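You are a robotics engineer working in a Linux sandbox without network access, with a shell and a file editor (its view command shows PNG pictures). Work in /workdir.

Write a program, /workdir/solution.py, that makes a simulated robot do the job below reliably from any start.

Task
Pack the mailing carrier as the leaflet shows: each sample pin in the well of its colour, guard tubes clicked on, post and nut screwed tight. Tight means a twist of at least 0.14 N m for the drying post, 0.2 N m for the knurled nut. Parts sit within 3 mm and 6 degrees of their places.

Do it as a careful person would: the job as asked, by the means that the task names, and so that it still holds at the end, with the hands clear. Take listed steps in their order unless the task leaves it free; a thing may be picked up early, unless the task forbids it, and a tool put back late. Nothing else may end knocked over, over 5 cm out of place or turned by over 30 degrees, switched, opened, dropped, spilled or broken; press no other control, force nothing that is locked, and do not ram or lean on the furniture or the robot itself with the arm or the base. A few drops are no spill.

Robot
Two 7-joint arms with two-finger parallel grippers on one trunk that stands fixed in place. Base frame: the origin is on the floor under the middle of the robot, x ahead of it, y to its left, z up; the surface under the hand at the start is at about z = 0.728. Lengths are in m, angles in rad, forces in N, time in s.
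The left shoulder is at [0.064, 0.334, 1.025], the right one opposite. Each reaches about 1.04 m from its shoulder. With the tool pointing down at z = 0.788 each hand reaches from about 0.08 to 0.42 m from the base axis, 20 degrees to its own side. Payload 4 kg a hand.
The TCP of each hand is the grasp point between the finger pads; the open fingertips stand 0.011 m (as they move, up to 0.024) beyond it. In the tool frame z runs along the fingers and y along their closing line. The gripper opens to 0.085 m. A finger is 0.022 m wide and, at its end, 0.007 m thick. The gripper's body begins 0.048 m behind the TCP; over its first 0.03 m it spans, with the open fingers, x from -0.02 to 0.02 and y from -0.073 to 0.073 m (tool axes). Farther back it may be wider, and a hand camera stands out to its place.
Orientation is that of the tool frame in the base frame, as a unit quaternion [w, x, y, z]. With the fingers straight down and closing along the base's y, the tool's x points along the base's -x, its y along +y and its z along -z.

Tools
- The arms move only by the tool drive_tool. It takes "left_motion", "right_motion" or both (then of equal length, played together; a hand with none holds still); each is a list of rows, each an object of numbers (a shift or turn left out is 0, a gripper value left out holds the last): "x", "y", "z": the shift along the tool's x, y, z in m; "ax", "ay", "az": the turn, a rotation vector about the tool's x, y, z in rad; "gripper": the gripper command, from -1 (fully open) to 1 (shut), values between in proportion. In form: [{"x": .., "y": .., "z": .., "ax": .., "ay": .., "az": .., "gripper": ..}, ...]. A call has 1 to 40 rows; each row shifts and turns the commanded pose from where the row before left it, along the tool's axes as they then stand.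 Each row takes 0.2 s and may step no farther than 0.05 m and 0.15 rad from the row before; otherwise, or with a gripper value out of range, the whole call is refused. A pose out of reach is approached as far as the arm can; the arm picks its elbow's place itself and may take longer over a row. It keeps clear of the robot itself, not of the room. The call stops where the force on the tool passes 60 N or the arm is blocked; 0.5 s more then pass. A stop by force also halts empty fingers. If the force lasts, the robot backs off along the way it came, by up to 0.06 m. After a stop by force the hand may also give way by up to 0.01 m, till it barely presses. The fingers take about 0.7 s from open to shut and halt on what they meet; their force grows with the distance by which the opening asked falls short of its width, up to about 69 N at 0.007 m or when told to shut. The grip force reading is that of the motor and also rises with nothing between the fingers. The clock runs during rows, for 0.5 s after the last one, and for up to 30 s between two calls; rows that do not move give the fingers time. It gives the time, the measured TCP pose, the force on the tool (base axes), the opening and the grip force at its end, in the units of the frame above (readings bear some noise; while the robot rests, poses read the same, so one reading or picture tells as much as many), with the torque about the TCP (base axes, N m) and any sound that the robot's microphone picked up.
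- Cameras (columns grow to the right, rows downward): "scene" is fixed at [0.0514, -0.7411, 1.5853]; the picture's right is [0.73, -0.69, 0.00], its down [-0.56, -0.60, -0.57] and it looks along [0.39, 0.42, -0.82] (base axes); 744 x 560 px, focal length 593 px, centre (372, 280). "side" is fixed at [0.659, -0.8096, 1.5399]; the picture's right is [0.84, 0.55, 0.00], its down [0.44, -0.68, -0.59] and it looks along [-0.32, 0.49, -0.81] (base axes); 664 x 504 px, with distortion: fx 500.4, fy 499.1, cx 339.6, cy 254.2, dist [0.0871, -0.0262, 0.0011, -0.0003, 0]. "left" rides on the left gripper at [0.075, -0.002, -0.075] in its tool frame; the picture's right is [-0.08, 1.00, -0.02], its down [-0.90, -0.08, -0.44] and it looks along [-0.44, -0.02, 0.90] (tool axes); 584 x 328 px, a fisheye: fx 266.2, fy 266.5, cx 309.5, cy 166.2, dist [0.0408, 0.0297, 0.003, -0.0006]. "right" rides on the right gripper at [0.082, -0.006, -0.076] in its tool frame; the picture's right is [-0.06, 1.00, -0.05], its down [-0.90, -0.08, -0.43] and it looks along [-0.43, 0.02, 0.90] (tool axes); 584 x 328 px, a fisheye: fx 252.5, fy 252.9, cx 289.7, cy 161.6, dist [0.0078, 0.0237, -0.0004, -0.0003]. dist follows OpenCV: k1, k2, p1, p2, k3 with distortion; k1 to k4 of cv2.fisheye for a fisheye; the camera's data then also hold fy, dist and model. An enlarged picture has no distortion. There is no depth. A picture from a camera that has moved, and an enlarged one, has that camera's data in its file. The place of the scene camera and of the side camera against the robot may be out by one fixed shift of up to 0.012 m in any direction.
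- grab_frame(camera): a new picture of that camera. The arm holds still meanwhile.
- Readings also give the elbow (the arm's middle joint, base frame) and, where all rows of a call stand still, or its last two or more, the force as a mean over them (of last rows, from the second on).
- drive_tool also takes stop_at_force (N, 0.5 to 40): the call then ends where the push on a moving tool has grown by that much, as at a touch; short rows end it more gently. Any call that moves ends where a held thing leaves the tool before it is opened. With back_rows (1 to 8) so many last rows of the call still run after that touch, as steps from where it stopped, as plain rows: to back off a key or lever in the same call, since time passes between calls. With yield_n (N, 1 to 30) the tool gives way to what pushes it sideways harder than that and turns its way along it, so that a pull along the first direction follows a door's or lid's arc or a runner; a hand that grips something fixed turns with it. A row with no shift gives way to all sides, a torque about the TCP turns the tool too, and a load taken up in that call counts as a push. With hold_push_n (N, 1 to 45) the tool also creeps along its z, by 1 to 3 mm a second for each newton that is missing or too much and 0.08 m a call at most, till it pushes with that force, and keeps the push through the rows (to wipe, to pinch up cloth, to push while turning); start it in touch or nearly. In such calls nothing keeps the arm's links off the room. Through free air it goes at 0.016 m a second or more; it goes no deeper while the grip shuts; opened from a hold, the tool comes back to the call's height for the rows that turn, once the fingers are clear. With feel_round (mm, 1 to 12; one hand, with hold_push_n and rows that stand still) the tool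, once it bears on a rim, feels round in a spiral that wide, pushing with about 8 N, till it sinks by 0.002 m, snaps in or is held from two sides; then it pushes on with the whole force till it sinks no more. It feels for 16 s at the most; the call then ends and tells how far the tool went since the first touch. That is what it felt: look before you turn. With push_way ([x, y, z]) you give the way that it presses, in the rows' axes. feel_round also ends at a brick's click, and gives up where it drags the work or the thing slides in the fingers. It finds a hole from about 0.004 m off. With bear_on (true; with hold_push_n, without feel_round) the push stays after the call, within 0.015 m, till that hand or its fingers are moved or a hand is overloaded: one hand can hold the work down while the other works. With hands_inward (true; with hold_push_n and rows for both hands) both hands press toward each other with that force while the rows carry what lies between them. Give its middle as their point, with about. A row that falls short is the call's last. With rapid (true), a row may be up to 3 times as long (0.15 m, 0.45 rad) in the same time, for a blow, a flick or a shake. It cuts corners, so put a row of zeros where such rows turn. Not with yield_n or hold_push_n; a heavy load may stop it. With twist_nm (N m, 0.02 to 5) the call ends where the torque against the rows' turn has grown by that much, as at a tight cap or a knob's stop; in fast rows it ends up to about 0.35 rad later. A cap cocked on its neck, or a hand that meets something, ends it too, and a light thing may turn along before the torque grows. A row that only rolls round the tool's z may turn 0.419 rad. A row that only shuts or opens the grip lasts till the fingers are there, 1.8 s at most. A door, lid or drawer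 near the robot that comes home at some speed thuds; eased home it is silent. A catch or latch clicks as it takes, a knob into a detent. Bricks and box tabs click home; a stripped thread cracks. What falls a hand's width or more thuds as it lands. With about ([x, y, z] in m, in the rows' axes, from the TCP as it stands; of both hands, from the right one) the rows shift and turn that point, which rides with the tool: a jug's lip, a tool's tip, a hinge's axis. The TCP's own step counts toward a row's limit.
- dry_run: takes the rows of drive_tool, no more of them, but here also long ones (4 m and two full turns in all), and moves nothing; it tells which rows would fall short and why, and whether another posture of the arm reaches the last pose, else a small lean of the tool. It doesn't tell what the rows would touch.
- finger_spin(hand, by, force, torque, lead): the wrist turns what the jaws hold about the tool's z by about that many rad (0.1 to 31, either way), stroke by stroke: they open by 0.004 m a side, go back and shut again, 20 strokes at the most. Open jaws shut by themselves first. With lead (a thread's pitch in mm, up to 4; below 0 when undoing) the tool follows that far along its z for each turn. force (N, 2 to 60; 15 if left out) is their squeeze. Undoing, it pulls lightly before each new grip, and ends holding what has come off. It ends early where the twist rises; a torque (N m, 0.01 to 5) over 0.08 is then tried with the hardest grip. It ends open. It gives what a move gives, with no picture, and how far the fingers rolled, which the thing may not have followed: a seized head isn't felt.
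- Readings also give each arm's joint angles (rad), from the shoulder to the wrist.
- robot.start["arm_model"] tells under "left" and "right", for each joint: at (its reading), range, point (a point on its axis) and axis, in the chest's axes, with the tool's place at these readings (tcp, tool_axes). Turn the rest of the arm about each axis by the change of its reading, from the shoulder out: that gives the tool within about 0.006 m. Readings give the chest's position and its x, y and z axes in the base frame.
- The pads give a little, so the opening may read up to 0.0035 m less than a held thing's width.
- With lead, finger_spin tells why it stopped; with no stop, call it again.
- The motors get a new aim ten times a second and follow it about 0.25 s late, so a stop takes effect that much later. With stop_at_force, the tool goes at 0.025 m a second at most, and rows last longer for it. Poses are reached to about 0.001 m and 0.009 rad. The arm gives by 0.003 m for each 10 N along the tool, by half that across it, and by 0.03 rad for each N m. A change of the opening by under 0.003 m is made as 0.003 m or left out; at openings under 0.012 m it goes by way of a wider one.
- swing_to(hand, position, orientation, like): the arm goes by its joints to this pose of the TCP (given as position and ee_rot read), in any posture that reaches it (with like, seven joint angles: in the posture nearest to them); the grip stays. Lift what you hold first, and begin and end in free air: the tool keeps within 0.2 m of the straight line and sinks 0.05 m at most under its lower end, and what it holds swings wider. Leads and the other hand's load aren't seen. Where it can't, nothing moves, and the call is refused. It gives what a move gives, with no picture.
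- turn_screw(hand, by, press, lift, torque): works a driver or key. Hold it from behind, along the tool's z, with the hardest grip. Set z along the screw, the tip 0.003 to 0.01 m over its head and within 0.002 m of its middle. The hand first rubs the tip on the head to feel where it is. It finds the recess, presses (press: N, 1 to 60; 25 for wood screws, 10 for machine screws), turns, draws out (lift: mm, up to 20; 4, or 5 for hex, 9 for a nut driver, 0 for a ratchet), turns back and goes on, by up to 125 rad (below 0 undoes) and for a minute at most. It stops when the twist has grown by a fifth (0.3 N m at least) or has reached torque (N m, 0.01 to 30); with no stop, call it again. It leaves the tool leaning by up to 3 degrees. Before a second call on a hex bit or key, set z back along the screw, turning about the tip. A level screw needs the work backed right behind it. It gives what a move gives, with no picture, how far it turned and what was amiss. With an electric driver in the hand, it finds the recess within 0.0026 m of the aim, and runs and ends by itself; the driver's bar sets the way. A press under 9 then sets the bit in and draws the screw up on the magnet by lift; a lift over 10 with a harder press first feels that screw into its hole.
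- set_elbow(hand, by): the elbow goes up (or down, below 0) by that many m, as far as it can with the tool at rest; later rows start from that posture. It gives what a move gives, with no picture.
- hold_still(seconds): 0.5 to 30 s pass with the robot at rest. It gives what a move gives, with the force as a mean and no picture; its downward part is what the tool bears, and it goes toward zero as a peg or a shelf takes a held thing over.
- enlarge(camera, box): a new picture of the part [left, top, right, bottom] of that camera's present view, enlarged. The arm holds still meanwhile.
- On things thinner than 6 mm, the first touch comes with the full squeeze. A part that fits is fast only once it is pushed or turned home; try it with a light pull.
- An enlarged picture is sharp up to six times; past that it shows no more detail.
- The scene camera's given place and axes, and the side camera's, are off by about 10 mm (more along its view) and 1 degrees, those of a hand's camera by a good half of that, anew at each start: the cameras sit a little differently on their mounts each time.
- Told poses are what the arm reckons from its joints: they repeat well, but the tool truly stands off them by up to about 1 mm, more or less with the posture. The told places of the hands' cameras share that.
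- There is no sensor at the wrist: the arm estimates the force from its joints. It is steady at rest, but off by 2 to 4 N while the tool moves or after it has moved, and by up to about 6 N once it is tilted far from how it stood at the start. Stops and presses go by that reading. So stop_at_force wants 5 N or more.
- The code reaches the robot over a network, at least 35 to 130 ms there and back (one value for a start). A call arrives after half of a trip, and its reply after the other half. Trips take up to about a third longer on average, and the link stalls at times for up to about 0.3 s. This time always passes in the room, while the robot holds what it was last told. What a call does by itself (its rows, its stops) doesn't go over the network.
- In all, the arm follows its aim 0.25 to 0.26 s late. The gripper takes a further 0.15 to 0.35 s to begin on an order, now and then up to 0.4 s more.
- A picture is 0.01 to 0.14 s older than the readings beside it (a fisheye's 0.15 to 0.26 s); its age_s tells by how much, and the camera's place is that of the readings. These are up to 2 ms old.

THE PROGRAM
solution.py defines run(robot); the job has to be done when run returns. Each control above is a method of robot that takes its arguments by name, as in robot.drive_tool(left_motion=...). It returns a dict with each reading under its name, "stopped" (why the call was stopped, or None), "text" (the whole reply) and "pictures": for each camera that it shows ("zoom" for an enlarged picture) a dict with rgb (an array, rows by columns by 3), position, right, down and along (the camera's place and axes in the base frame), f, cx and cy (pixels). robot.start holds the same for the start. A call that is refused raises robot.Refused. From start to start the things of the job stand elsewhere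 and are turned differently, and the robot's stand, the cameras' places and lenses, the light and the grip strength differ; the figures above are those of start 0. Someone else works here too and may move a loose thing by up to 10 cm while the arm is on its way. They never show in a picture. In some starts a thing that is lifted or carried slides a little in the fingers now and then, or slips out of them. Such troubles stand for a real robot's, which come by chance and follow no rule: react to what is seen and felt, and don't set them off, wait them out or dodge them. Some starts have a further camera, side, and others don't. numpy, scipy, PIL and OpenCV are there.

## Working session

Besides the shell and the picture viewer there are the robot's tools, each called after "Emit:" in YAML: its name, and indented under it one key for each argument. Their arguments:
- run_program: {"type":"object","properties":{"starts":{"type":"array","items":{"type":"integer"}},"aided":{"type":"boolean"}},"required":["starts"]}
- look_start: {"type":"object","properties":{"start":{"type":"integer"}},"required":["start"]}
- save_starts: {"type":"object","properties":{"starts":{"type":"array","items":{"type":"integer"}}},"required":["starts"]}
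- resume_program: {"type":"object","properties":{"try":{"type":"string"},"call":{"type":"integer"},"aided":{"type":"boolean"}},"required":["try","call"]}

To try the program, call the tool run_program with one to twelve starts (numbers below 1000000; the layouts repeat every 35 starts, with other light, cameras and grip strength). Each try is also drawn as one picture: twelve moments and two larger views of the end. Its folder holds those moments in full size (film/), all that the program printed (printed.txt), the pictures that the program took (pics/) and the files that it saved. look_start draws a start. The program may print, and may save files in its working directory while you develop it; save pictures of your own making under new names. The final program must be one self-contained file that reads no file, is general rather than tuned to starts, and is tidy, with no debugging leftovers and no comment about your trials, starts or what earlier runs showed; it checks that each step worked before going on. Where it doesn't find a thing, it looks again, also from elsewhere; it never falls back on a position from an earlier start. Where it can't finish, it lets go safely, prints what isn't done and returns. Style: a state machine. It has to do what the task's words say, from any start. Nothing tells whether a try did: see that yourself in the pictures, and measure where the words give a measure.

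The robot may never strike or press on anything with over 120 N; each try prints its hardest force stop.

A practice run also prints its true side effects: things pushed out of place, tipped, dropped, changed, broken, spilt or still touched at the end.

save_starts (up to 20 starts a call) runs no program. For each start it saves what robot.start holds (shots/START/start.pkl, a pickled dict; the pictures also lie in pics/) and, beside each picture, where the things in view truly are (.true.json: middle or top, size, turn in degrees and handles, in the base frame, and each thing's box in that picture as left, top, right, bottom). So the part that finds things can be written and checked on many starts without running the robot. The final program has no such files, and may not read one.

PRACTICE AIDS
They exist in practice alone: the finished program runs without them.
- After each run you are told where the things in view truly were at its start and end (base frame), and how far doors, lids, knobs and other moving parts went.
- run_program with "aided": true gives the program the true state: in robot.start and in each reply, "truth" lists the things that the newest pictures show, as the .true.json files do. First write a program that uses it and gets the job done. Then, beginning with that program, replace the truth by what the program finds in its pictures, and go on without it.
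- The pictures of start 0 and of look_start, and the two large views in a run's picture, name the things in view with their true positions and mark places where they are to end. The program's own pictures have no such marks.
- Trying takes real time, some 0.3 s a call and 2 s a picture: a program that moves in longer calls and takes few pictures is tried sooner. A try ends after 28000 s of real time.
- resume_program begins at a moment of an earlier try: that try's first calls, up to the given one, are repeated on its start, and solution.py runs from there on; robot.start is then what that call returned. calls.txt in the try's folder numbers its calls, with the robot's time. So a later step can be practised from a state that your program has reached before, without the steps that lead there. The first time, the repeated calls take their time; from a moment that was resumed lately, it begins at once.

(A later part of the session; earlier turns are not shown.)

```bash
cd /workdir && cat hooks.py; cat log.py; cat src/10_head.py
```

```text
# ---- dev hooks ----
import pickle, time, traceback
np.set_printoptions(precision=4, suppress=True, linewidth=200)
PICS = []
_look = Arm.look
def _logged_look(self, point, radius):
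    pic = _look(self, point, radius)
    if pic is not None:
        d = {k: v for k, v in pic.data.items() if k != 'rgb'}
        PICS.append(dict(n=self.robot.last_zoom, side=self.side, data=d, cam=(pic.camera.p, pic.camera.R), tool=(pic.tool.p, pic.tool.R), opening=float(self.opening), point=point, radius=radius,
                         by=[f.name for f in traceback.extract_stack()[-5:-1]]))
        pic.n = self.robot.last_zoom
    return pic
Arm.look = _logged_look
class Spy:
    def __init__(s, robot):
        s._r = robot; s.start = robot.start; s.Refused = robot.Refused; s.n = 0; s.t = 0; s.real = {}; s.log = open('spy.txt', 'w'); s.last_zoom = 0; s.truth = robot.start.get('truth')
    def __getattr__(s, name):
        def call(**kw):
            t = time.time(); s.n += 1
            try: r = getattr(s._r, name)(**kw)
            except s.Refused as e:
                print(s.n, name, 'REFUSED', e, file=s.log, flush=True); raise
            s.real[name] = s.real.get(name, 0) + time.time() - t; s.t = r.get('time', s.t)
            if r.get('truth'): s.truth = r['truth']
            if 'zoom' in r['pictures']: s.last_zoom += 1
            h = kw.get('hand') or kw.get('camera') or ('left' if 'left_motion' in kw else 'right')
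            by = [f.name for f in traceback.extract_stack()[-7:-2] if f.name not in ('drive', 'move', '_logged_look', 'wrapper', 'run', 'main', 'settle', 'go', '<module>', '_run_code')][-3:]
            args = {k: (len(v) if k.endswith('motion') else v) for k, v in kw.items() if k not in ('hand', 'camera', 'like', 'orientation')}
            if h + '_position' in r:
                extra = [l for l in r['text'].split('\n') if not l.startswith(('left_', 'right_', 'chest', 'time', 'truth')) and 'joints allow' not in l]
                info = f"p {r[h+'_position']} F {r[h+'_force']} M {r[h+'_moment']} w {r[h+'_opening']} {r[h+'_finger_force']} q {np.round(r[h+'_joint angles'],1).tolist()} {extra or ''}"
            else: info = f'pic {s.last_zoom}'
            print(s.n, s.t, '/'.join(by), name, h[0], args, info, file=s.log, flush=True)
            return r
        return call
def finish_dev(robot, t0, extra=None):
    pickle.dump((PICS, extra), open('pics.pkl', 'wb'))
    print('real', round(time.time() - t0), {k: round(v) for k, v in robot.real.items()}, 'cpu', round(time.process_time()))

SPY = None
def DEBUG(*a):
    print('   #', *[np.round(x, 2) if isinstance(x, (float, np.ndarray, np.floating)) else x for x in a], file=SPY.log, flush=True)
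FITS = []
_fit_pose = fit_pose
def fit_pose(picture, shape, guess, play, axes=np.eye(3), **kw):
    f = _fit_pose(picture, shape, guess, play, axes, **kw)
    st = [x.name for x in traceback.extract_stack()]
    if 'scan' not in st and 'spot_carrier' not in st and picture is not None:
        by = [n for n in st if hasattr(Packer, n)][-1]
        d = (f.pose.outward(shape.middle) - guess.outward(shape.middle)) @ axes / MM
        if all(g['n'] != picture.n or g['support'] < f.support - 0.03 for g in FITS[-30:]):
            DEBUG('fit', by, 'pic', picture.n, 'sup', f.support, 'shown', f.shown, 'moved', d, 'deg', angle_between(f.pose.axis, guess.axis) / DEG)
        FITS.append(dict(n=picture.n, by=by, lathes=[(l.outside, l.bore, l.at) for l in shape.lathes], pose=(f.pose.p, f.pose.R), guess=(guess.p, guess.R), support=f.support))
    return f
_plan = Planner.plan
def _logged_plan(self, part, *a):
    t = time.process_time(); p = _plan(self, part, *a)
    DEBUG('plan', part.kind, part.well, np.round(part.middle * 1e3), part.pose.axis, p and f"{p.grip.arm.side} tilt {round(np.arcsin(p.grip.tool.R[2,0]) / DEG)} w {round(p.grip.opening * 1e3)} cost {p.grip.cost:.1f} {p.cost:.1f} to {np.round(p.goal.p, 3).tolist()}", 'cpu', time.process_time() - t)
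    return p
Planner.plan = _logged_plan
_scan = Survey.scan
def scan(self, *a):
    def names(): return {(p.kind[0:2] + str('' if p.well is None else p.well), bool(p.support), tuple(np.round(p.middle * 1e3).astype(int).tolist()), round(p.support, 2)) for p in self.cell.parts}
    def only(A, B): return [(x[0], x[2], x[3]) for x in A if not any(x[:2] == y[:2] and length(np.subtract(x[2], y[2])) < 8 for y in B)]
    A = names(); _scan(self, *a); B = names()
    if only(A, B) or only(B, A): DEBUG('scan pic', SPY.last_zoom, 'gone', only(A, B), 'new', only(B, A), 'missing', self.missing())
Survey.scan = scan
import sys
def _after(name, log):
    inner = getattr(Packer, name)
    def wrapper(self, *a):
        r = inner(self, *a); log(self, r, sys._getframe(1)); return r
    wrapper.__name__ = name; setattr(Packer, name, wrapper)
def _off(P): return (P.plan.part.pose.p - P.seat(P.plan.step)) / MM
_after('fasten', lambda P, r, f: DEBUG('inserted', P.plan.part.kind, _off(P)))
_after('measure_fitted', lambda P, r, f: DEBUG('fitted', P.plan.part.kind, _off(P), angle_between(P.plan.part.pose.axis, UP) / DEG, 'carrier', P.cell.carrier.pose.p / MM, azimuth_of(P.cell.carrier.pose.R[:, 0]) / DEG, P.cell.carrier.support))
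_after('idle_twist', lambda P, r, f: DEBUG('idle []', r))
_after('measure_carrier', lambda P, r, f: f.f_code.co_name == 'tighten' and DEBUG('twist', f.f_locals['twists'][0], 'dragged', angle_between(f.f_locals['before'], P.cell.carrier.pose.R[:, 0]) / DEG, 'slid', f.f_locals['slips'], 'push', f.f_locals['push']))
_sb = Setback.__init__
def _sb_init(self, text):
    DEBUG('SETBACK', text); Exception.__init__(self, f'[{SPY.n}] {text}')
Setback.__init__ = _sb_init
import io
class _Out(pickle.Pickler):
    def persistent_id(s, o):
        if isinstance(o, Spy): return 'SPY'
        if isinstance(o, type) and globals().get(o.__name__) is o and o.__module__ == Pose.__module__: return o.__name__
class _In(pickle.Unpickler):
    def persistent_load(s, k): return globals()[k]
def _keep(name):
    inner = getattr(Packer, name)
    def state(self):
        if SPY.n: _Out(open(f'state_{SPY.n}.pkl', 'wb')).dump((self, name))
        if SPY.t > LIMIT: raise RuntimeError('time limit')
        DEBUG('STATE', name)
        return inner(self)
    state.__name__ = name
    setattr(Packer, name, state)
for _n in ('approach', 'align', 'recover', 'brace'): _keep(_n)
Cell.reserved, Packer.bracing = [], None
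LIMIT, RESUME = 3600, []
def run(robot):
    global SPY
    t0 = time.time(); SPY = Spy(robot)
    if RESUME:
        import base64, zlib
        r = robot.hold_still(seconds=0.5)
        n, (P, name) = min(((n, _In(io.BytesIO(zlib.decompress(base64.b64decode(b)))).load()) for n, b in RESUME),
                           key=lambda x: sum(length(a.tool.p - r[a.side + '_position']) for a in x[1][0].cell.arms))
        SPY.n = n + 1
        P.find_base = getattr(P, name); P.cell.__dict__.setdefault('caution', {}); P.survey.__dict__.setdefault('refuted', []); P.planner.__dict__.setdefault('tried', []); P.plan.grip.__dict__.setdefault('bite', 0.004)
    else: P = Packer(SPY)
    try: main(P)
    except Exception: print(traceback.format_exc())
    c = P.cell
    print('sim', SPY.t, 'calls', SPY.n, end=' ')
    finish_dev(SPY, t0, P.survey and dict(scale=P.planner.mm / MM, base=(c.carrier.pose.p, c.carrier.pose.R), table=c.table, fits=FITS, edges=P.survey.edges, sheet=P.survey.sheet,
        hues=list(P.survey.hues.values()), parts=[(p.kind, p.well, p.pose.p, p.pose.R) for p in c.parts], free=P.planner.free_places))
def main(P): P.run()
import sys,re
# log.py run first last [all]
run,a,b=sys.argv[1],int(sys.argv[2]),int(sys.argv[3]); full=len(sys.argv)>4; n=0
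for l in open(f'/workdir/runs/{run}/spy.txt'):
    if l[0].isdigit(): n=int(l.split()[0])
    if a<=n<=b:
        if not full and (' enlarge ' in l or ' hold_still ' in l and not l.rstrip().endswith("']")): continue
        l=re.sub(r"\{'(left|right)_motion': (\d+)",r"{\2",l).replace('drive_tool ','').replace(', ',' ').replace("'",'').replace('np.float64','').replace('np.float32','')
        l=re.sub(r'(\d\.\d{4})\d+',r'\1',l); l=re.sub(r' +',' ',l); l=re.sub(r'(?<=[ \[-])0\.(?=\d)','.',l)
        if not full: l=re.sub(r' q \[[^\]]*\]','',l)
        print(l.rstrip()[:420])
"""Packs the mailing carrier: pins, guard tubes, drying post, cover, washer and nut.

Every part is a solid of revolution, so one edge fitter measures them all: on the table, in the
fingers and on the carrier. The hand cameras are calibrated on the carrier's base, which also gives
the size of the kit and the height of the table. Everything else in the way is mapped by stereo.
The state machine that does the job is the class Packer at the end of this file.
"""
import itertools
from dataclasses import dataclass, replace
from functools import cached_property, partial

import cv2
import numpy as np
from scipy.optimize import least_squares
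from scipy.spatial import cKDTree
from scipy.spatial.transform import Rotation

MM = 1e-3
DEG = np.pi / 180
UP = np.array([0.0, 0.0, 1.0])
ROUGH_TABLE_HEIGHT = 0.73
LEAFLET_HEIGHT = 0.27
WIDE_OPEN = 0.085
HOVER, LOW_HOVER = 0.07, 0.03
ELBOW_ROOM = 0.25  # how far a hand keeps from the other hand and shoulder


class Setback(Exception):
    """A step did not work; the state machine decides what to do about it."""


# ---------------------------------------------------------------------------------------------
# Geometry
# ---------------------------------------------------------------------------------------------

def length(v):
    return np.linalg.norm(v, axis=-1)


def unit(v):
    return v / np.maximum(length(v), 1e-12)[..., None]


def flat(v):
    return v * [1.0, 1.0, 0.0]


def near_any(point, places, distance):
    return any(length(flat(point - place)) < distance for place in places)


def heading(azimuth):
    return np.stack([np.cos(azimuth), np.sin(azimuth), np.zeros_like(azimuth)], axis=-1)


def azimuth_of(v):
    return np.arctan2(v[..., 1], v[..., 0])


def around(count):
    return np.arange(count) * 2 * np.pi / count


def depth_within(points, spot, strays):
    """How far spot lies inside the points' outline, seen from above, with so many left out on each side."""
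    reaches = np.sort((points - spot) @ heading(around(36)).T, axis=0)
    return reaches[-1 - strays].min() if len(points) > strays else -np.inf


def wrapped(angle):
    return (angle + np.pi) % (2 * np.pi) - np.pi


def angle_between(a, b):
    return np.arctan2(length(np.cross(a, b)), a @ b)


def on_level(eye, points, level):
    """Where the lines from eye through the points cross the level plane of that height."""
    return eye + (points - eye) * (level - eye[..., 2:]) / (points - eye)[..., 2:]


def turn(rotation_vector):
    return cv2.Rodrigues(np.asarray(rotation_vector, float))[0]


def turn_vector(matrix):
    return Rotation.from_matrix(matrix).as_rotvec()


def turn_onto(a, b):
    """The smallest rotation that takes the direction a to the direction b."""
    axis = np.cross(a, b)
    if length(axis) < 1e-9:
        axis = np.cross(a, [0.6, 0.8, 0.1])
    return turn(unit(axis) * angle_between(a, b))


@dataclass(frozen=True, eq=False)
class Pose:
    p: np.ndarray
    R: np.ndarray

    @property
    def axis(self):
        return self.R[:, 2]

    @property
    def upright(self):
        return self.axis[2] > 0.7

    @property
    def lying(self):
        return abs(self.axis[2]) <= 0.7

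    def close_to(self, other):
        return length(self.p - other.p) < 0.1 and length(turn_vector(self.R.T @ other.R)) < 0.3

    def outward(self, points):
        return points @ self.R.T + self.p

    def inward(self, points):
        return (points - self.p) @ self.R

    def __matmul__(self, other):
        return Pose(self.outward(other.p), self.R @ other.R)

    def inverse(self):
        return Pose(-self.p @ self.R, self.R.T)

    def shifted(self, by):
        return Pose(self.p + by, self.R)

    def turned(self, matrix, about):
        return Pose(about + matrix @ (self.p - about), matrix @ self.R)

    def swung(self, angle, about):
        return self.turned(turn(-UP * angle), about)

    def rolled(self, angle):
        return Pose(self.p, self.R @ turn(UP * angle))

    def toward(self, other, share):
        return Pose(self.p + share * (other.p - self.p),
                    self.R @ turn(share * turn_vector(self.R.T @ other.R)))
```

```bash
cd /workdir && grep -n "STATE brace" runs/031_start34/spy.txt; grep -E "# fitted|SETBACK" runs/031_start34/spy.txt | awk '{print}' | sed -E 's/ +/ /g' | tail -90 | cut -c1-120; cat runs/031_start34/printed.txt | tail -12
```

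```text
1991:   # STATE brace
 # fitted pin [ 0.33 -0.07 0.23] 0.22 carrier [709.4 -6.34 721.78] 38.01 0.71
 # fitted tube [-0.12 0.08 0.21] 0.08 carrier [711.58 -7.36 722.61] 37.63 0.69
 # fitted tube [0.01 0.04 0.28] 0.1 carrier [712.58 -6.99 722.16] 37.44 0.67
 # fitted tube [0.07 0.11 0.25] 0.04 carrier [713.67 -6.5 721.88] 37.68 0.68
 # fitted tube [0.08 0.12 0.58] 0.05 carrier [714.72 -5.35 721.65] 37.18 0.71
 # fitted tube [0.45 0.11 0.09] 0.07 carrier [714.93 -5.28 721.74] 37.07 0.7
 # fitted tube [ 0.28 -0.05 0.56] 0.1 carrier [716.29 -5.81 722.56] 37.24 0.69
 # fitted post [ 0.1 -0.06 4.43] 0.06 carrier [716.28 -5.75 722.99] 37.2 0.65
 # fitted post [ 0.14 -0.09 4. ] 0.01 carrier [715.62 -7.39 722.6 ] 36.64 0.68
 # fitted post [0.07 0.11 3.88] 0.11 carrier [714.85 -8.51 722.36] 35.83 0.69
 # fitted post [0.09 0.16 3.52] 0.17 carrier [714.07 -9.33 722.69] 35.73 0.69
 # fitted post [0.03 0.14 2.96] 0.12 carrier [713.36 -9.8 722.97] 35.4 0.71
 # fitted post [0.09 0.15 2.68] 0.19 carrier [714.84 -10.75 722.48] 34.74 0.68
 # fitted post [0.14 0.11 2.33] 0.19 carrier [716.7 -11.37 722.5 ] 34.48 0.72
 # fitted post [0. 0.23 1.84] 0.11 carrier [718.15 -11.93 722.63] 34.62 0.73
 # fitted post [0.17 0.32 0.94] 0.1 carrier [719.98 -12.75 722.7 ] 33.72 0.72
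 # fitted post [0.05 0.26 0.94] 0.04 carrier [720.08 -12.77 722.56] 33.7 0.73
 # fitted post [-0.01 0.21 0.09] 0.23 carrier [721.93 -14.03 722.49] 33.4 0.72
 # fitted post [ 0.24 0.35 -0.81] 0.48 carrier [724.08 -15.71 722.6 ] 33.1 0.73
 # fitted post [-0.04 0.05 0.86] 0.17 carrier [727.05 -18.19 721.89] 20.48 0.71
 # SETBACK stopped in row 4 (right hand): the held thing left the tool; the commanded pose is now the measured one
 # SETBACK stopped in row 4 (right hand): the held thing left the tool; the commanded pose is now the measured one
 # fitted cover [0.26 0.28 0.41] 0.06 carrier [727.34 -18.24 721.36] 20.42 0.63
 # fitted washer [ 0.55 -0.09 1.36] 0.07 carrier [727.05 -18.65 721.21] 20.45 0.58
 # SETBACK the nut is not where it was
 # fitted nut [0.21 0.04 8.47] 0.98 carrier [726.93 -18.21 721.8 ] 20.35 0.49
 # fitted nut [0.03 0.19 8.09] 0.69 carrier [727.02 -18.47 721.51] 20.35 0.44
 # fitted nut [-0.05 0.2 7.63] 0.83 carrier [726.68 -18.49 721.78] 20.38 0.44
 # fitted nut [-0.1 0.28 7.3 ] 1.2 carrier [726.34 -18.93 721.67] 20.29 0.42
 # fitted nut [-0.15 0.3 6.71] 1.32 carrier [726.36 -18.77 721.8 ] 20.19 0.44
 # fitted nut [-0.12 0.23 6.55] 1.19 carrier [726.76 -18.77 721.57] 20.3 0.45
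 # fitted nut [-0.21 0.33 5.98] 1.46 carrier [727.11 -18.24 721.92] 19.9 0.44
 # fitted nut [0.13 0.27 5.7 ] 0.98 carrier [726.52 -18.78 721.62] 19.56 0.45
 # fitted nut [0.02 0.27 5.19] 1.0 carrier [727.04 -18.8 721.68] 19.51 0.45
 # fitted nut [-0. 0.28 4.84] 1.14 carrier [726.91 -18.9 721.78] 19.37 0.45
 # fitted nut [-0.05 0.28 4.47] 1.14 carrier [726.93 -18.75 721.85] 19.35 0.44
 # fitted nut [-0.13 0.29 4.09] 1.45 carrier [726.24 -19.36 721.69] 19.69 0.46
 # fitted nut [-0.14 0.27 3.67] 1.43 carrier [725.81 -19.77 721.83] 19.6 0.47
 # fitted nut [0.02 0.34 3.21] 1.14 carrier [725.71 -20.15 721.92] 19.5 0.46
 # fitted nut [0.02 0.11 2.52] 0.63 carrier [724.91 -21.02 721.45] 19.38 0.47
 # fitted nut [-0.1 0.12 1.91] 0.92 carrier [724.02 -20.98 721.71] 19.0 0.47
 # fitted nut [0.09 0.18 1.65] 0.66 carrier [723.04 -20.5 721.58] 18.05 0.47
 # fitted nut [-0.14 0.07 1.16] 0.77 carrier [724.25 -19.71 721.78] 18.01 0.49
 # fitted nut [0.05 0.18 1.52] 1.17 carrier [724.46 -20.24 721.51] 17.78 0.42
 # fitted nut [-0.07 0.18 1.36] 1.03 carrier [724.93 -20.16 721.43] 17.74 0.44
 # fitted nut [0.23 0.29 1.36] 1.1 carrier [724.9 -20.38 721.48] 17.83 0.47
 # fitted nut [0.14 0.29 1.33] 1.25 carrier [725. -20.52 721.54] 17.85 0.46
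 # fitted nut [0.07 0.05 1.38] 0.95 carrier [725.43 -20.57 721.61] 17.74 0.5
 # fitted nut [0.1 0.32 1.17] 0.82 carrier [725.37 -20.93 721.46] 17.79 0.52
 # fitted nut [0.12 0.23 0.88] 1.08 carrier [725.57 -20.78 721.46] 17.68 0.58
 # fitted nut [0.24 0.24 0.98] 1.25 carrier [725.7 -20.84 721.26] 17.67 0.52
 # fitted nut [0.28 0.27 1.01] 1.32 carrier [725.76 -21.19 721.33] 17.78 0.5
 # fitted nut [0.29 0.16 1.01] 1.46 carrier [726.09 -20.96 721.46] 17.83 0.52
 # fitted nut [0.36 0.08 1.02] 1.37 carrier [726.07 -21.25 721.38] 17.78 0.55
 # fitted nut [ 0.27 -0.08 1.35] 1.04 carrier [726.27 -21.16 721.22] 17.75 0.48
 # fitted nut [ 0.12 -0.42 1.41] 1.54 carrier [726.27 -21.25 721.36] 17.67 0.47
 # fitted nut [ 0.05 -0.32 1.39] 1.5 carrier [726.06 -21.71 721.2 ] 17.35 0.46
 # fitted nut [ 0.22 -0.25 0.97] 1.03 carrier [725.98 -22.29 721.35] 17.1 0.47
 # fitted nut [ 0.07 -0.2 0.83] 1.0 carrier [725.06 -23.13 721.66] 16.18 0.46
 # fitted nut [ 0.1 -0.26 0.7 ] 0.98 carrier [723.15 -26.55 721.54] 13.63 0.46
 # fitted nut [ 0.07 -0.14 1.05] 1.0 carrier [722.58 -27.95 721.58] 12.55 0.48
 # fitted nut [ 0.09 -0.02 0.84] 0.97 carrier [721.64 -29.99 721.45] 11.12 0.48
 # fitted nut [ 0.03 -0.12 1.65] 1.12 carrier [720.23 -31.59 721.56] 9.78 0.45
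 # fitted nut [ 0.1 -0.11 1.56] 0.67 carrier [719.21 -32.91 721.54] 8.51 0.47
 # fitted nut [ 0.29 -0.03 1.58] 0.51 carrier [716.95 -35.23 721.39] 6.28 0.47
 # fitted nut [-0.04 -0.11 1.1 ] 1.53 carrier [716.13 -35.77 721.68] 5.46 0.47
 # fitted nut [ 0.09 -0.2 1.77] 0.27 carrier [716.03 -35.92 721.57] 5.39 0.47
 # fitted nut [ 0.25 -0.23 1.7 ] 0.13 carrier [715.92 -35.76 721.45] 5.25 0.48
 # fitted nut [ 0.16 -0.07 0.65] 0.77 carrier [715.74 -35.73 721.53] 5.19 0.47
 # fitted nut [ 0.22 -0.26 1.72] 0.31 carrier [715.42 -35.67 721.51] 4.87 0.46
 # fitted nut [ 0.24 -0.25 1.83] 0.57 carrier [714. -36.38 721.42] 3.56 0.47
 # fitted nut [ 0.11 -0.07 -4.4 ] 2.16 carrier [714.8 -44.44 724.84] 1.3 0.3
 # fitted nut [ 0.03 -0.29 0.18] 1.19 carrier [712.56 -48.54 721.77] 8.15 0.49
 # fitted nut [ 0.22 -0.24 0.38] 1.1 carrier [711.66 -50.03 721.81] 13.24 0.5
 # fitted nut [ 0.11 -0.13 0.96] 0.86 carrier [711.19 -53.37 721.57] 10.08 0.47
 # fitted nut [ 0.01 -0.03 0.8 ] 0.5 carrier [706.62 -59.44 721.41] 7.77 0.47
 # fitted nut [-0.07 -0.23 0.85] 1.16 carrier [708.72 -58.4 721.61] 6.94 0.55
 # fitted nut [-0.22 -0.14 0.76] 1.19 carrier [708.72 -58.28 721.45] 6.92 0.57
 # fitted nut [-0.14 0.13 0.55] 0.94 carrier [708.98 -58.27 721.29] 6.95 0.58
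 # fitted nut [-0.14 -0.04 0.61] 0.65 carrier [708.93 -58.45 721.46] 7.03 0.56
 # fitted nut [-0.01 0.12 -0.02] 1.12 carrier [705.83 -55.99 721.75] 16.74 0.5
 # fitted nut [-0.11 -0.11 0.51] 0.6 carrier [706.75 -55.21 721.87] 16.54 0.59
 # fitted nut [ 0.37 0. -0.15] 0.8 carrier [706.46 -58.07 721.85] 15.09 0.61
 # fitted nut [-0.12 -0.16 0.17] 0.49 carrier [706.51 -58.2 721.87] 15.06 0.59
 # fitted nut [-0.07 -0.24 0.2 ] 0.45 carrier [706.42 -58.26 722. ] 15.0 0.58
 # fitted nut [ 0.03 -0.19 0.2 ] 0.45 carrier [706.44 -58.12 722.06] 14.97 0.57
 # fitted nut [ 0.12 -0.22 0.03] 0.53 carrier [706.47 -58.1 722.03] 14.97 0.57
 # fitted nut [-0. -0.15 0.16] 0.51 carrier [706.52 -58.06 721.9 ] 15.03 0.58
 # fitted nut [ 0. -0.17 0.1 ] 0.61 carrier [706.54 -58.03 721.87] 14.97 0.57
 # fitted nut [-0.04 -0.13 0.23] 0.62 carrier [706.65 -58.31 721.74] 14.96 0.58
carry: [1064] stopped in row 4 (right hand): the held thing left the tool; the commanded pose is now the measured one
carry: [1082] stopped in row 4 (right hand): the held thing left the tool; the commanded pose is now the measured one
approach: [1184] the nut is not where it was
the carrier is packed
sim 3297.4 calls 1874 real 7492 {'drive_tool': 3564, 'hold_still': 597, 'enlarge': 1206, 'set_elbow': 16} cpu 1049
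```

```bash
cd /workdir && cat src/50_arm.py; grep -n "TWIST\|BRACING\|THREAD" src/*.py | head -20; sed -n '/def bracing/,/^$/p' src/80_plan.py
```

```text
# ---------------------------------------------------------------------------------------------
# The arms
# ---------------------------------------------------------------------------------------------

class Chain:
    """An arm reduced to shoulder, elbow and wrist: close enough to plan postures with."""

    LOW = np.array([-1.9, -0.6, -3.0, 0.36, -1.4, -1.9, -2.45])
    HIGH = np.array([1.5, 2.05, 3.0, 2.35, 1.4, 1.9, 2.45])

    def __init__(self, model, chest):
        link, points, axes = Pose(np.array(chest), np.eye(3)), [], []
        for angle, point, axis in zip(model["at"], np.array(model["point"]), np.array(model["axis"])):
            points.append(link.outward(point))
            axes.append(link.R @ unit(axis))
            link = link.turned(turn(-angle * axes[-1]), points[-1])
        stretched = link @ Pose(np.array(model["tcp"]), np.array(model["tool_axes"]).T)
        self.axes = np.round(axes)
        self.signs = self.axes.sum(axis=1)
        self.shoulder = flat(points[0]) + UP * points[1][2]
        self.links = np.diff([points[1][2], points[3][2], points[5][2], stretched.p[2]])
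        self.stretched = Rotation.from_matrix(stretched.R).as_matrix()
        self.failed_postures = []

    def forward(self, joints):
        p, R = self.shoulder, np.eye(3)
        for index, (angle, axis) in enumerate(zip(joints, self.axes)):
            R = R @ turn(angle * axis)
            if index % 2:
                p = p + R[:, 2] * self.links[index // 2]
        return Pose(p, R @ self.stretched)

    def joint_path(self, start, goal, count):
        """Joint angles from start to goal. The wrist bends over to its other side untwisted, or it would flip."""
        path = np.linspace(start, goal, count)
        if start[5] * goal[5] < 0:
            low, high = sorted((start, goal), key=lambda joints: joints[5])
            twist = np.interp(path[:, 5], [low[5], low[5] / 3, high[5] / 3, high[5]], [low[4], 0, 0, high[4]])
            limit = max(self.HIGH[6], abs(start[6]))
            path[:, 6] = np.clip(path[:, 6] + (path[:, 4] - twist) * np.cos(path[:, 5]), -limit, limit)
            path[:, 4] = twist
        return path

    def posture(self, tool):
        """Elbow-up joint angles for the pose, with room left to the joints' ends, or None."""
        upper, fore, hand = self.links
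        wrist = tool.p - hand * tool.axis - self.shoulder
        span = length(wrist)
        bend = (span ** 2 - upper ** 2 - fore ** 2) / (2 * upper * fore)
        if abs(bend) > 1:
            return None
        swing, elbow = azimuth_of(wrist), np.arccos(bend)
        lean = np.arccos(wrist[2] / span) - np.arctan2(fore * np.sin(elbow), upper + fore * bend)
        rest = (turn(UP * swing) @ turn([0, lean + elbow, 0])).T @ tool.R @ self.stretched.T
        side = np.copysign(1, rest[0, 2])
        joints = self.signs * [swing, lean, 0, elbow, azimuth_of(side * rest[:, 2]),
                               side * np.arccos(np.clip(rest[2, 2], -1, 1)),
                               np.arctan2(side * rest[2, 1], -side * rest[2, 0])]
        locked = abs(joints[5]) < 0.35 and abs(joints[4]) > 0.9
        return None if locked or (joints < self.LOW).any() or (joints > self.HIGH).any() else joints

    def strain(self, *tools):
        """How awkward the poses are for the arm; infinite when one is out of reach or by the other shoulder."""
        worst = 0.0
        for tool in tools:
            joints = None if near_any(tool.p, [self.shoulder * [1, -1, 1]], ELBOW_ROOM) else self.posture(tool)
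            if joints is None or any(np.abs(joints - failed).max() < 0.3 for failed in self.failed_postures):
                return np.inf
            share = (2 * joints - self.LOW - self.HIGH) / (self.HIGH - self.LOW)
            worst = max(worst, float((share ** 6).sum()))
        return worst


class Arm:
    """One arm with its gripper and camera."""

    def __init__(self, robot, side):
        self.robot, self.side = robot, side
        self.chain = Chain(robot.start["arm_model"][side], robot.start["chest position"])
        self.lens = robot.start["pictures"][side]
        self.aim = self.load = self.in_hand = None
        self.pressing, self.sounds = False, ""
        self.note(robot.start)
        self.mounts = [self.tool.inverse() @ camera_pose(self.lens)]
        self.told_mount = self.mounts[0]
        self.correction = Pose(np.zeros(3), np.eye(3))

    @property
    def mount(self):
        """Where the camera truly sits in the tool frame."""
        return self.told_mount @ self.correction

    @property
    def tangled(self):
        """Whether the upper arm or the forearm has turned over."""
        return np.abs(self.joints[[2, 4]]).max() > 1.8

    def boxes(self, opening=None):
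        return hand_boxes(self.opening if opening is None else opening, self.mount.p)

    def sweep(self, point, opening):
        """Points all through the room that the hand takes in going to and fro round the plumb line through point."""
        points = np.vstack([list(itertools.product(*np.linspace(*box, 6).T)) for box in self.boxes(opening)])
        angles = np.linspace(-2, 2, 17) - self.chain.signs[6] * self.joints[6]
        return np.vstack([self.tool.swung(angle, point).outward(points) for angle in angles])

    def note(self, reply):
        """Takes in a reply's readings. The commanded pose is not told, so it is tracked from them."""
        position, quaternion, joints, force, moment, self.opening, self.squeeze = (
            np.array(reply[f"{self.side}_{name}"]) for name in
            ("position", "ee_rot", "joint angles", "force", "moment", "opening", "finger_force"))
        self.reply, self.joints, self.force, self.moment = reply, joints, force, moment
        self.tool = Pose(position, Rotation.from_quat(np.roll(quaternion, -1)).as_matrix())
        on_track = (self.aim is not None and length(self.aim.p - position) < 1.8 * MM
                    and length(turn_vector(self.aim.R.T @ self.tool.R)) < 0.014)
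        self.aim = self.aim.toward(self.tool, 0.35) if on_track else self.tool
        self.sounds += "".join(line for line in reply["text"].splitlines() if "heard" in line)
        self.settled = False
        return reply

    def settle(self):
        if not self.settled:
            self.note(self.command("hold_still", seconds=0.5))
            self.settled = True

    def command(self, name, **arguments):
        try:
            return getattr(self.robot, name)(**arguments)
        except self.robot.Refused as refusal:
            raise Setback(f"{name} was refused: {refusal}") from refusal

    def drive(self, rows, **options):
        """Plays the rows. Returns whether they all ran."""
        for first in range(0, len(rows), 40):
            chunk = rows[first:first + 40]
            reply = self.command("drive_tool", **{f"{self.side}_motion": chunk}, **options)
            for row in chunk:
                self.aim = self.aim @ Pose(np.array([row.get(k, 0.0) for k in ("x", "y", "z")]),
                                           turn([row.get(k, 0.0) for k in ("ax", "ay", "az")]))
            self.note(reply)
            if reply["stopped"] or "out of reach" in reply["text"]:
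                return False
        return True

    def rows_through(self, poses, step, turn_step=0.14):
        """Evenly paced rows along the line from the commanded pose through the poses."""
        poses = [self.aim, *poses]
        marks = np.cumsum([0] + [max(length(b.p - a.p) / step, length(turn_vector(a.R.T @ b.R)) / turn_step,
                                     1e-6) for a, b in itertools.pairwise(poses)])
        places = np.interp(np.linspace(0, marks[-1], int(np.ceil(marks[-1])) + 1), marks, range(len(poses)))
        stops = [poses[i].toward(poses[i + 1], place - i)
                 for place, i in zip(places, np.minimum(places.astype(int), len(poses) - 2))]
        steps = (a.inverse() @ b for a, b in itertools.pairwise(stops))
        return [dict(zip(("x", "y", "z", "ax", "ay", "az"), map(float, [*s.p, *turn_vector(s.R)])))
                for s in steps]

    def move(self, *poses, step=0.03, **options):
        return self.drive(self.rows_through(poses, step), **options)

    def rise(self, height, step=0.03):
        if not self.move(self.aim.shifted(UP * height), step=step) and self.reply["stopped"]:
            raise Setback(self.reply["stopped"])

    def rows_round(self, point, angles, turn_step=0.14):
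        """Rows that turn the hand round the plumb line through point, clockwise from above, to these angles."""
        return self.rows_through([self.aim.swung(angle, point) for angle in angles], 0.01, turn_step)

    def press(self, push, rows=(), **options):
        """Presses straight down with that force, plays the rows and reads the load at rest."""
        self.pressing = True
        self.drive([{}] * 4 + list(rows) + [{}] * 2, hold_push_n=push, push_way=(-self.tool.R[2]).tolist(), **options)

    def feel_in(self):
        self.press(12, feel_round=3)

    def ease_off(self):
        """Takes the push off; else the hand would lunge once the fingers open."""
        if self.pressing:
            self.press(4)
            self.pressing = False

    def swing(self, pose):
        """Goes to the pose by the joints, into the plain posture. Returns whether the robot would."""
        quaternion = np.roll(Rotation.from_matrix(pose.R).as_quat(), 1)
        try:
            self.note(self.robot.swing_to(hand=self.side, position=pose.p.tolist(), orientation=quaternion.tolist(),
                                          like=self.chain.posture(pose).tolist()))
        except self.robot.Refused:
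            return False
        return True

    def lift_elbow(self):
        if abs(self.joints[2]) > 0.5:
            self.note(self.command("set_elbow", hand=self.side, by=0.3))

    @staticmethod
    def grip_row(opening):
        return {"gripper": float(np.clip(1 - 2 * opening / WIDE_OPEN, -1, 1))}

    def grip(self, opening):
        self.drive([self.grip_row(opening)])

    def look(self, point, radius):
        """An enlarged picture of the ball around point, or None if the camera does not see it."""
        self.settle()
        ray = (self.tool @ self.mount).inward(point)
        aside = np.tan(np.arcsin(min(radius / length(ray), 0.8))) * heading(around(12))
        rim = lens_pixels(self.lens, (aside + UP) @ turn_onto(UP, unit(ray)).T)
        size = np.array(self.lens["rgb"].shape[1::-1])
        low, high = np.clip(rim.min(axis=0), 0, size), np.clip(rim.max(axis=0), 0, size)
        if angle_between(ray, UP) > 58 * DEG or (high - low).min() < 0.4 * np.ptp(rim, axis=0).min():
            return None
        half = np.maximum((high - low) / 2, size[0] / 12)
        middle = np.clip((low + high) / 2, half, size - half)
        box = [int(round(edge)) for edge in (*(middle - half), *(middle + half))]
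        data = self.command("enlarge", camera=self.side, box=box)["pictures"]["zoom"]
        self.mounts.append(self.tool.inverse() @ camera_pose(data))
        self.told_mount = self.told_mount.toward(self.mounts[-1], 1 / len(self.mounts))
        return self.posed(data, self.opening)

    def posed(self, data, opening):
        told = camera_pose(data)
        return Picture(data, told @ self.correction, told @ self.told_mount.inverse(),
                       self.boxes(opening)[:9])

    def drawn_back(self, azimuth, reach):
        """The pose high over the table, fingers down, that far from the shoulder."""
        return Pose(flat(self.chain.shoulder) + reach * heading(azimuth) + UP * (ROUGH_TABLE_HEIGHT + 0.33),
                    tool_turn(azimuth, 0.0))

    def viewpoint(self, point, azimuth, tilt, distance, aside=0.0):
        """The tool pose that shows point clear of the fingers, aside rad off the picture's middle."""
        R = tool_turn(azimuth + azimuth_of(point - self.chain.shoulder), tilt)
        return Pose(point - R @ self.mount.outward(turn([0.18, aside, 0]) @ UP * distance), R)


def tool_turn(azimuth, tilt):
    """Fingers down with the camera toward azimuth; a positive tilt raises the camera's side."""
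    x = heading(azimuth)
    return np.column_stack([x, np.cross(x, UP), -UP]) @ turn([0, tilt, 0])


src/80_plan.py:27:THREAD_PITCH = 1.25 * MM
src/80_plan.py:31:LEAST_TWIST = {"post": 0.14, "nut": 0.2}
src/80_plan.py:32:TWIST_DOUBT = 0.22  # by how many N m a single reading of the twist may be off
src/80_plan.py:33:STALL_TWIST = 0.6  # the twist at which a stroke is cut short, to spare the thread
src/80_plan.py:34:DRAG_TWIST = 0.01  # the least twist, for each newton of push, that turns the carrier on the table
src/80_plan.py:35:BRACING_PUSH = 20
src/90_machine.py:412:            angle = min(self.free_turn(1), (self.height() - 0.7 * MM) / THREAD_PITCH * 2 * np.pi)
src/90_machine.py:437:            helper.press(BRACING_PUSH, bear_on=True)
src/90_machine.py:462:        arm, carrier, least = self.arm, self.cell.carrier, LEAST_TWIST[self.plan.part.kind]
src/90_machine.py:472:            arm.press(push, self.stroke(angle, 0.035), twist_nm=STALL_TWIST)
src/90_machine.py:473:            twists.insert(0, 0.7 * STALL_TWIST if "torque grew" in arm.reply["text"] else arm.moment[2] - idle)
src/90_machine.py:476:            felt = (np.cumsum(twists) / counts - TWIST_DOUBT / np.sqrt(counts)).max()
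src/90_machine.py:478:            if max(felt, DRAG_TWIST * push * (dragged > 5 * DEG and not slid)) > 1.2 * least:
    def bracing(self, arm):
        """How the arm can bring its shut fingers, nearly level, over the edge of the fitted cover, or None."""
        top, obstacles = self.cell.carrier.pose.p + UP * (COVER_TOP * self.mm + 0.017), self.cell.obstacles()
```

```bash
cd /workdir && cat src/60_cell.py; sed -n '/def bracing/,$p' src/80_plan.py | head -40
```

```text
# ---------------------------------------------------------------------------------------------
# The work cell: what stands where, and how the arms get about in it
# ---------------------------------------------------------------------------------------------

@dataclass(eq=False)
class Part:
    """A part. well is, for a pin, the number of the well of its colour.

    support tells how well it showed when last looked for; with none, it is merely kept clear of.
    """
    kind: str
    shape: Shape
    pose: Pose
    well: int | None = None
    support: float = 1.0

    @property
    def sort(self):
        return self.kind, self.well

    @property
    def middle(self):
        return self.pose.outward(self.shape.middle)

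    @property
    def footing(self):
        return self.shape.footing(self.pose)

    @property
    def skin(self):
        return self.pose.outward(self.shape.skin)

    def hides(self, points, eye):
        return self.shape.hides(self.pose.inward(points), self.pose.inward(eye))

    def envelops(self, points, margin):
        return self.shape.envelops(self.pose.inward(points), margin)

    def overlaps(self, other):
        return any(a.envelops(np.vstack([b.skin, b.middle]), -2 * MM).any() for a, b in ((self, other), (other, self)))

    def bears(self, other):
        """Whether the other part touches this one from above without lying inside it."""
        core = self.pose.inward(0.8 * other.skin + 0.2 * other.middle)
        return (core[:, 2].min() > 0 and self.shape.contains(core).mean() < 0.2
                and cKDTree(self.skin).query(other.skin)[0].min() < 7 * MM)


class Cell:
    """The robot's two arms and its knowledge of the table."""

    def __init__(self, robot):
        self.arms = [Arm(robot, "right"), Arm(robot, "left")]
        self.table = ROUGH_TABLE_HEIGHT
        self.carrier = None
        self.parts = []
        self.clutter = self.unknown_ground()
        self.reserved = []
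        self.caution = {}

    def unknown_ground(self):
        """Stand-in obstacles until the table is mapped: low things anywhere, the leaflet behind."""
        points = np.array([(x, y, self.table + 0.125) for x in np.arange(0.2, 1.2, 0.015)
                           for y in np.arange(-0.7, 0.7, 0.015)])
        if self.carrier is None:
            return points + UP * 0.08
        away = flat(points - self.carrier.pose.p)
        rise = np.clip((length(away) - 0.09) / np.tan(20 * DEG), 0.125, LEAFLET_HEIGHT) - 0.125
        points[:, 2] += rise * (np.abs(azimuth_of(away)) < 95 * DEG)
        return points[length(away) > 0.09]

    def other(self, arm):
        return self.arms[arm is self.arms[0]]

    def aboard(self, part):
        return near_any(part.middle, [self.carrier.pose.p], self.carrier.shape.radius)

    def obstacles(self, without=None):
        skins = [part.skin for part in (self.carrier, *self.parts) if part and part is not without]
        return np.vstack([self.clutter, *self.reserved, *skins])

    def screens(self, part):
        """The things that may stand between a camera and the part."""
        return [self.carrier] + [other for other in self.parts if other is not part and other.support]

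    def share_in_view(self, part, eye):
        points = part.skin[::7]
        return 1 - np.any([screen.hides(points, eye) for screen in self.screens(part)], axis=0).mean()

    def gaps(self, tool, boxes, obstacles):
        """For each box of a hand at that pose, the distance to the obstacles and to the table."""
        upward = tool.R[2]
        lowest = tool.p[2] + np.minimum(boxes[:, 0] * upward, boxes[:, 1] * upward).sum(axis=1)
        points = tool.inward(obstacles[obstacles[:, 2] > lowest.min() - 0.03])
        near = ((points > boxes[:, 0].min(axis=0) - 0.03) & (points < boxes[:, 1].max(axis=0) + 0.03))
        return np.minimum(box_gaps(points[near.all(axis=1)], boxes), 0.03), lowest - self.table

    def route(self, arm, goal, joints, boxes, obstacles):
        """The lowest clear way to goal. A long one follows the joints, so that the wrist never winds up."""
        count = 2 + int(max(np.abs(joints - arm.joints).max() / 0.08, length(goal.p - arm.aim.p) / 0.012))
        shares = np.linspace(0, 1, count)
        if goal.close_to(arm.aim):
            poses = [arm.aim.toward(goal, share) for share in shares]
        else:
            model = list(map(arm.chain.forward, arm.chain.joint_path(arm.joints, joints, count)))
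            first, last = model[0].inverse() @ arm.aim, model[-1].inverse() @ goal
            poses = [pose @ first.toward(last, share) for pose, share in zip(model, shares)]
        ends = arm.aim.p[2], goal.p[2]
        heights = np.full(count, min(ends)) if arm.load else np.linspace(*ends, count)

        def blocked(pose):
            from_end = min(length(flat(pose.p - end.p)) + 0.1 * length(turn_vector(end.R.T @ pose.R))
                           + max(end.p[2] - pose.p[2], 0.0) for end in (arm.aim, goal))
            margin = min(0.02, 0.4 * from_end)
            return margin > 0.5 * MM and np.min(self.gaps(pose, boxes, obstacles)) < margin

        for i, pose in enumerate(poses):
            while blocked(Pose(flat(pose.p) + UP * heights[i], pose.R)):
                heights[i] += 0.01
        heights[[0, -1]] = np.maximum(heights[[0, -1]], ends)
        heights = np.minimum(np.maximum.accumulate(heights), np.maximum.accumulate(heights[::-1])[::-1])
        heights = np.max([heights, np.r_[heights[1:], 0], np.r_[0, heights[:-1]]], axis=0)
        return [Pose(flat(pose.p) + UP * z, pose.R) for pose, z in zip(poses, heights)] + [goal]

    def travel(self, arm, goal, opening=None):
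        """Takes the hand to goal through free air, with the other arm out of the way."""
        self.park(self.other(arm), goal.p)
        self.go(arm, goal, opening)

    def go(self, arm, goal, opening=None):
        joints = arm.chain.posture(goal)
        if joints is None:
            raise Setback("a pose is out of the arm's reach")
        boxes = arm.boxes(max(arm.opening, opening or 0.0))
        if arm.load:
            skin = arm.in_hand.outward(arm.load.shape.skin)
            boxes = np.vstack([boxes, [[skin.min(axis=0), skin.max(axis=0)]]])
        for afresh in (arm.tangled and not goal.close_to(arm.aim), True):
            if afresh:
                self.untangle(arm)
            route = self.route(arm, goal, joints, boxes, self.obstacles(arm.load))
            rows = arm.rows_through(route, 0.03 if arm.load else 0.04)
            if opening is not None:
                rows[0].update(arm.grip_row(opening))
            if arm.drive(rows, **self.caution):
                arm.lift_elbow()
                return
            if arm.reply["stopped"]:
                if "force" in arm.reply["stopped"]:
                    self.caution = {"stop_at_force": 15}
                raise Setback(arm.reply["stopped"])
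        arm.chain.failed_postures.append(joints)
        raise Setback("the arm did not get to its goal")

    def untangle(self, arm):
        """Lifts the hand clear of everything and swings the arm back into a plain posture, if there is a way."""
        arm.rise(max(self.table + LEAFLET_HEIGHT + 0.03 - arm.aim.p[2], 0.0))
        azimuth = np.clip(azimuth_of(arm.tool.p - arm.chain.shoulder), -40 * DEG, 40 * DEG)
        for reach in (0.42, 0.33, 0.5):
            if arm.swing(arm.drawn_back(azimuth, reach)):
                break

    def park(self, arm, *needed):
        """Draws an arm back before its own shoulder; farther aside if the other hand is, or needs to be, there."""
        taken = [*needed, self.other(arm).tool.p]
        rests = [arm.drawn_back(np.sign(arm.chain.shoulder[1]) * aside * DEG, 0.28) for aside in (25, 50, 80)]
        rest = next((rest for rest in rests if not near_any(rest.p, taken, ELBOW_ROOM)), rests[-1])
        if length(arm.tool.p - rest.p) > 0.02:
            self.go(arm, rest)

    def viewpoints(self, arm, point, tilts, distances, asides=(0.0,)):
        """Reachable, clear tool poses from which the arm's camera looks at point."""
        obstacles, boxes = self.obstacles(), arm.boxes()
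        for view in itertools.product(wrapped(around(12)), np.multiply(tilts, DEG), distances, asides):
            pose = arm.viewpoint(point, *view)
            if arm.chain.strain(pose) < 1.5 and np.min(self.gaps(pose, boxes, obstacles)) > 0.015:
                yield pose

    def vantage(self, arm, part, wish):
        """The tool pose wished for or, if the part is hidden from there, the nearest one from which it shows."""
        def shows(pose):
            return self.share_in_view(part, pose.outward(arm.mount.p)) > (0.7 if pose is wish else 0.95)

        poses = () if shows(wish) else self.viewpoints(arm, part.middle, (0, 20, 40), (0.2, 0.26))
        return min(filter(shows, poses), default=wish,
                   key=lambda pose: length(turn_vector(wish.R.T @ pose.R)) + 10 * length(pose.p - part.middle))

    def look_down(self, point, distance, favourite=None):
        """Brings whichever camera does it best over point. Returns that arm, or None if none can."""
        def cost(choice):
            arm, pose = choice
            return (4 * angle_between(pose.outward(arm.mount.p) - point, UP) + arm.chain.strain(pose)
                    + 0.1 * np.abs(arm.chain.posture(pose) - arm.joints).max()
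                    + 0.6 * length(pose.p - arm.tool.p) - 2 * (arm is favourite))

        choices = [(arm, pose) for arm in self.arms
                   for pose in self.viewpoints(arm, point, (-15, 0, 15, 30, 45), [distance])]
        if not choices:
            return None
        arm, pose = min(choices, key=cost)
        self.travel(arm, pose, WIDE_OPEN)
        return arm


    def bracing(self, arm):
        """How the arm can bring its shut fingers, nearly level, over the edge of the fitted cover, or None."""
        top, obstacles = self.cell.carrier.pose.p + UP * (COVER_TOP * self.mm + 0.017), self.cell.obstacles()

        def way(aside, tilt, roll):
            azimuth = azimuth_of(top - arm.chain.shoulder) - np.sign(arm.chain.shoulder[1]) * aside * DEG
            R = tool_turn(azimuth, tilt * DEG) @ turn(UP * roll * DEG)
            tool = Pose(top - 50 * self.mm * heading(azimuth) - R[:, 2] * fingertip(0.0), R)
            return Grip(tool, 0.0, 0.0, arm=arm, cost=self.pose_cost(arm, tool, 0.0, obstacles, 0.0)
                        + arm.chain.strain(tool.shifted(-HOVER * tool.axis)))

        return cheapest(itertools.starmap(way, itertools.product(range(0, 61, 15), (64, 72), (0, 90, -90))))

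    def plan(self, part, step, arms, held=None):
        """How to bring the part nearer to its step's seat, with one of the arms or in the grip held."""
        def grips(most_tilt):
            if held:
                return [held] if held.tilt_on(part) < most_tilt + 4 else []
            return list(self.usable_grips(part, arms, most_tilt))

        direct = self.transfer(part, grips(HANDLING[part.kind].tilt_at_seat), self.seat_targets(part, step), step)
        upright = direct or self.transfer(part, grips(STANDING_UP_TILT), self.standing_targets(part))
        if upright or (part.pose.upright and not held):
            return upright
        any_grips = grips(180) or list(self.usable_grips(part, arms, makeshift=True))
        return self.transfer(part, any_grips, self.lying_targets(part)) if any_grips else None
```

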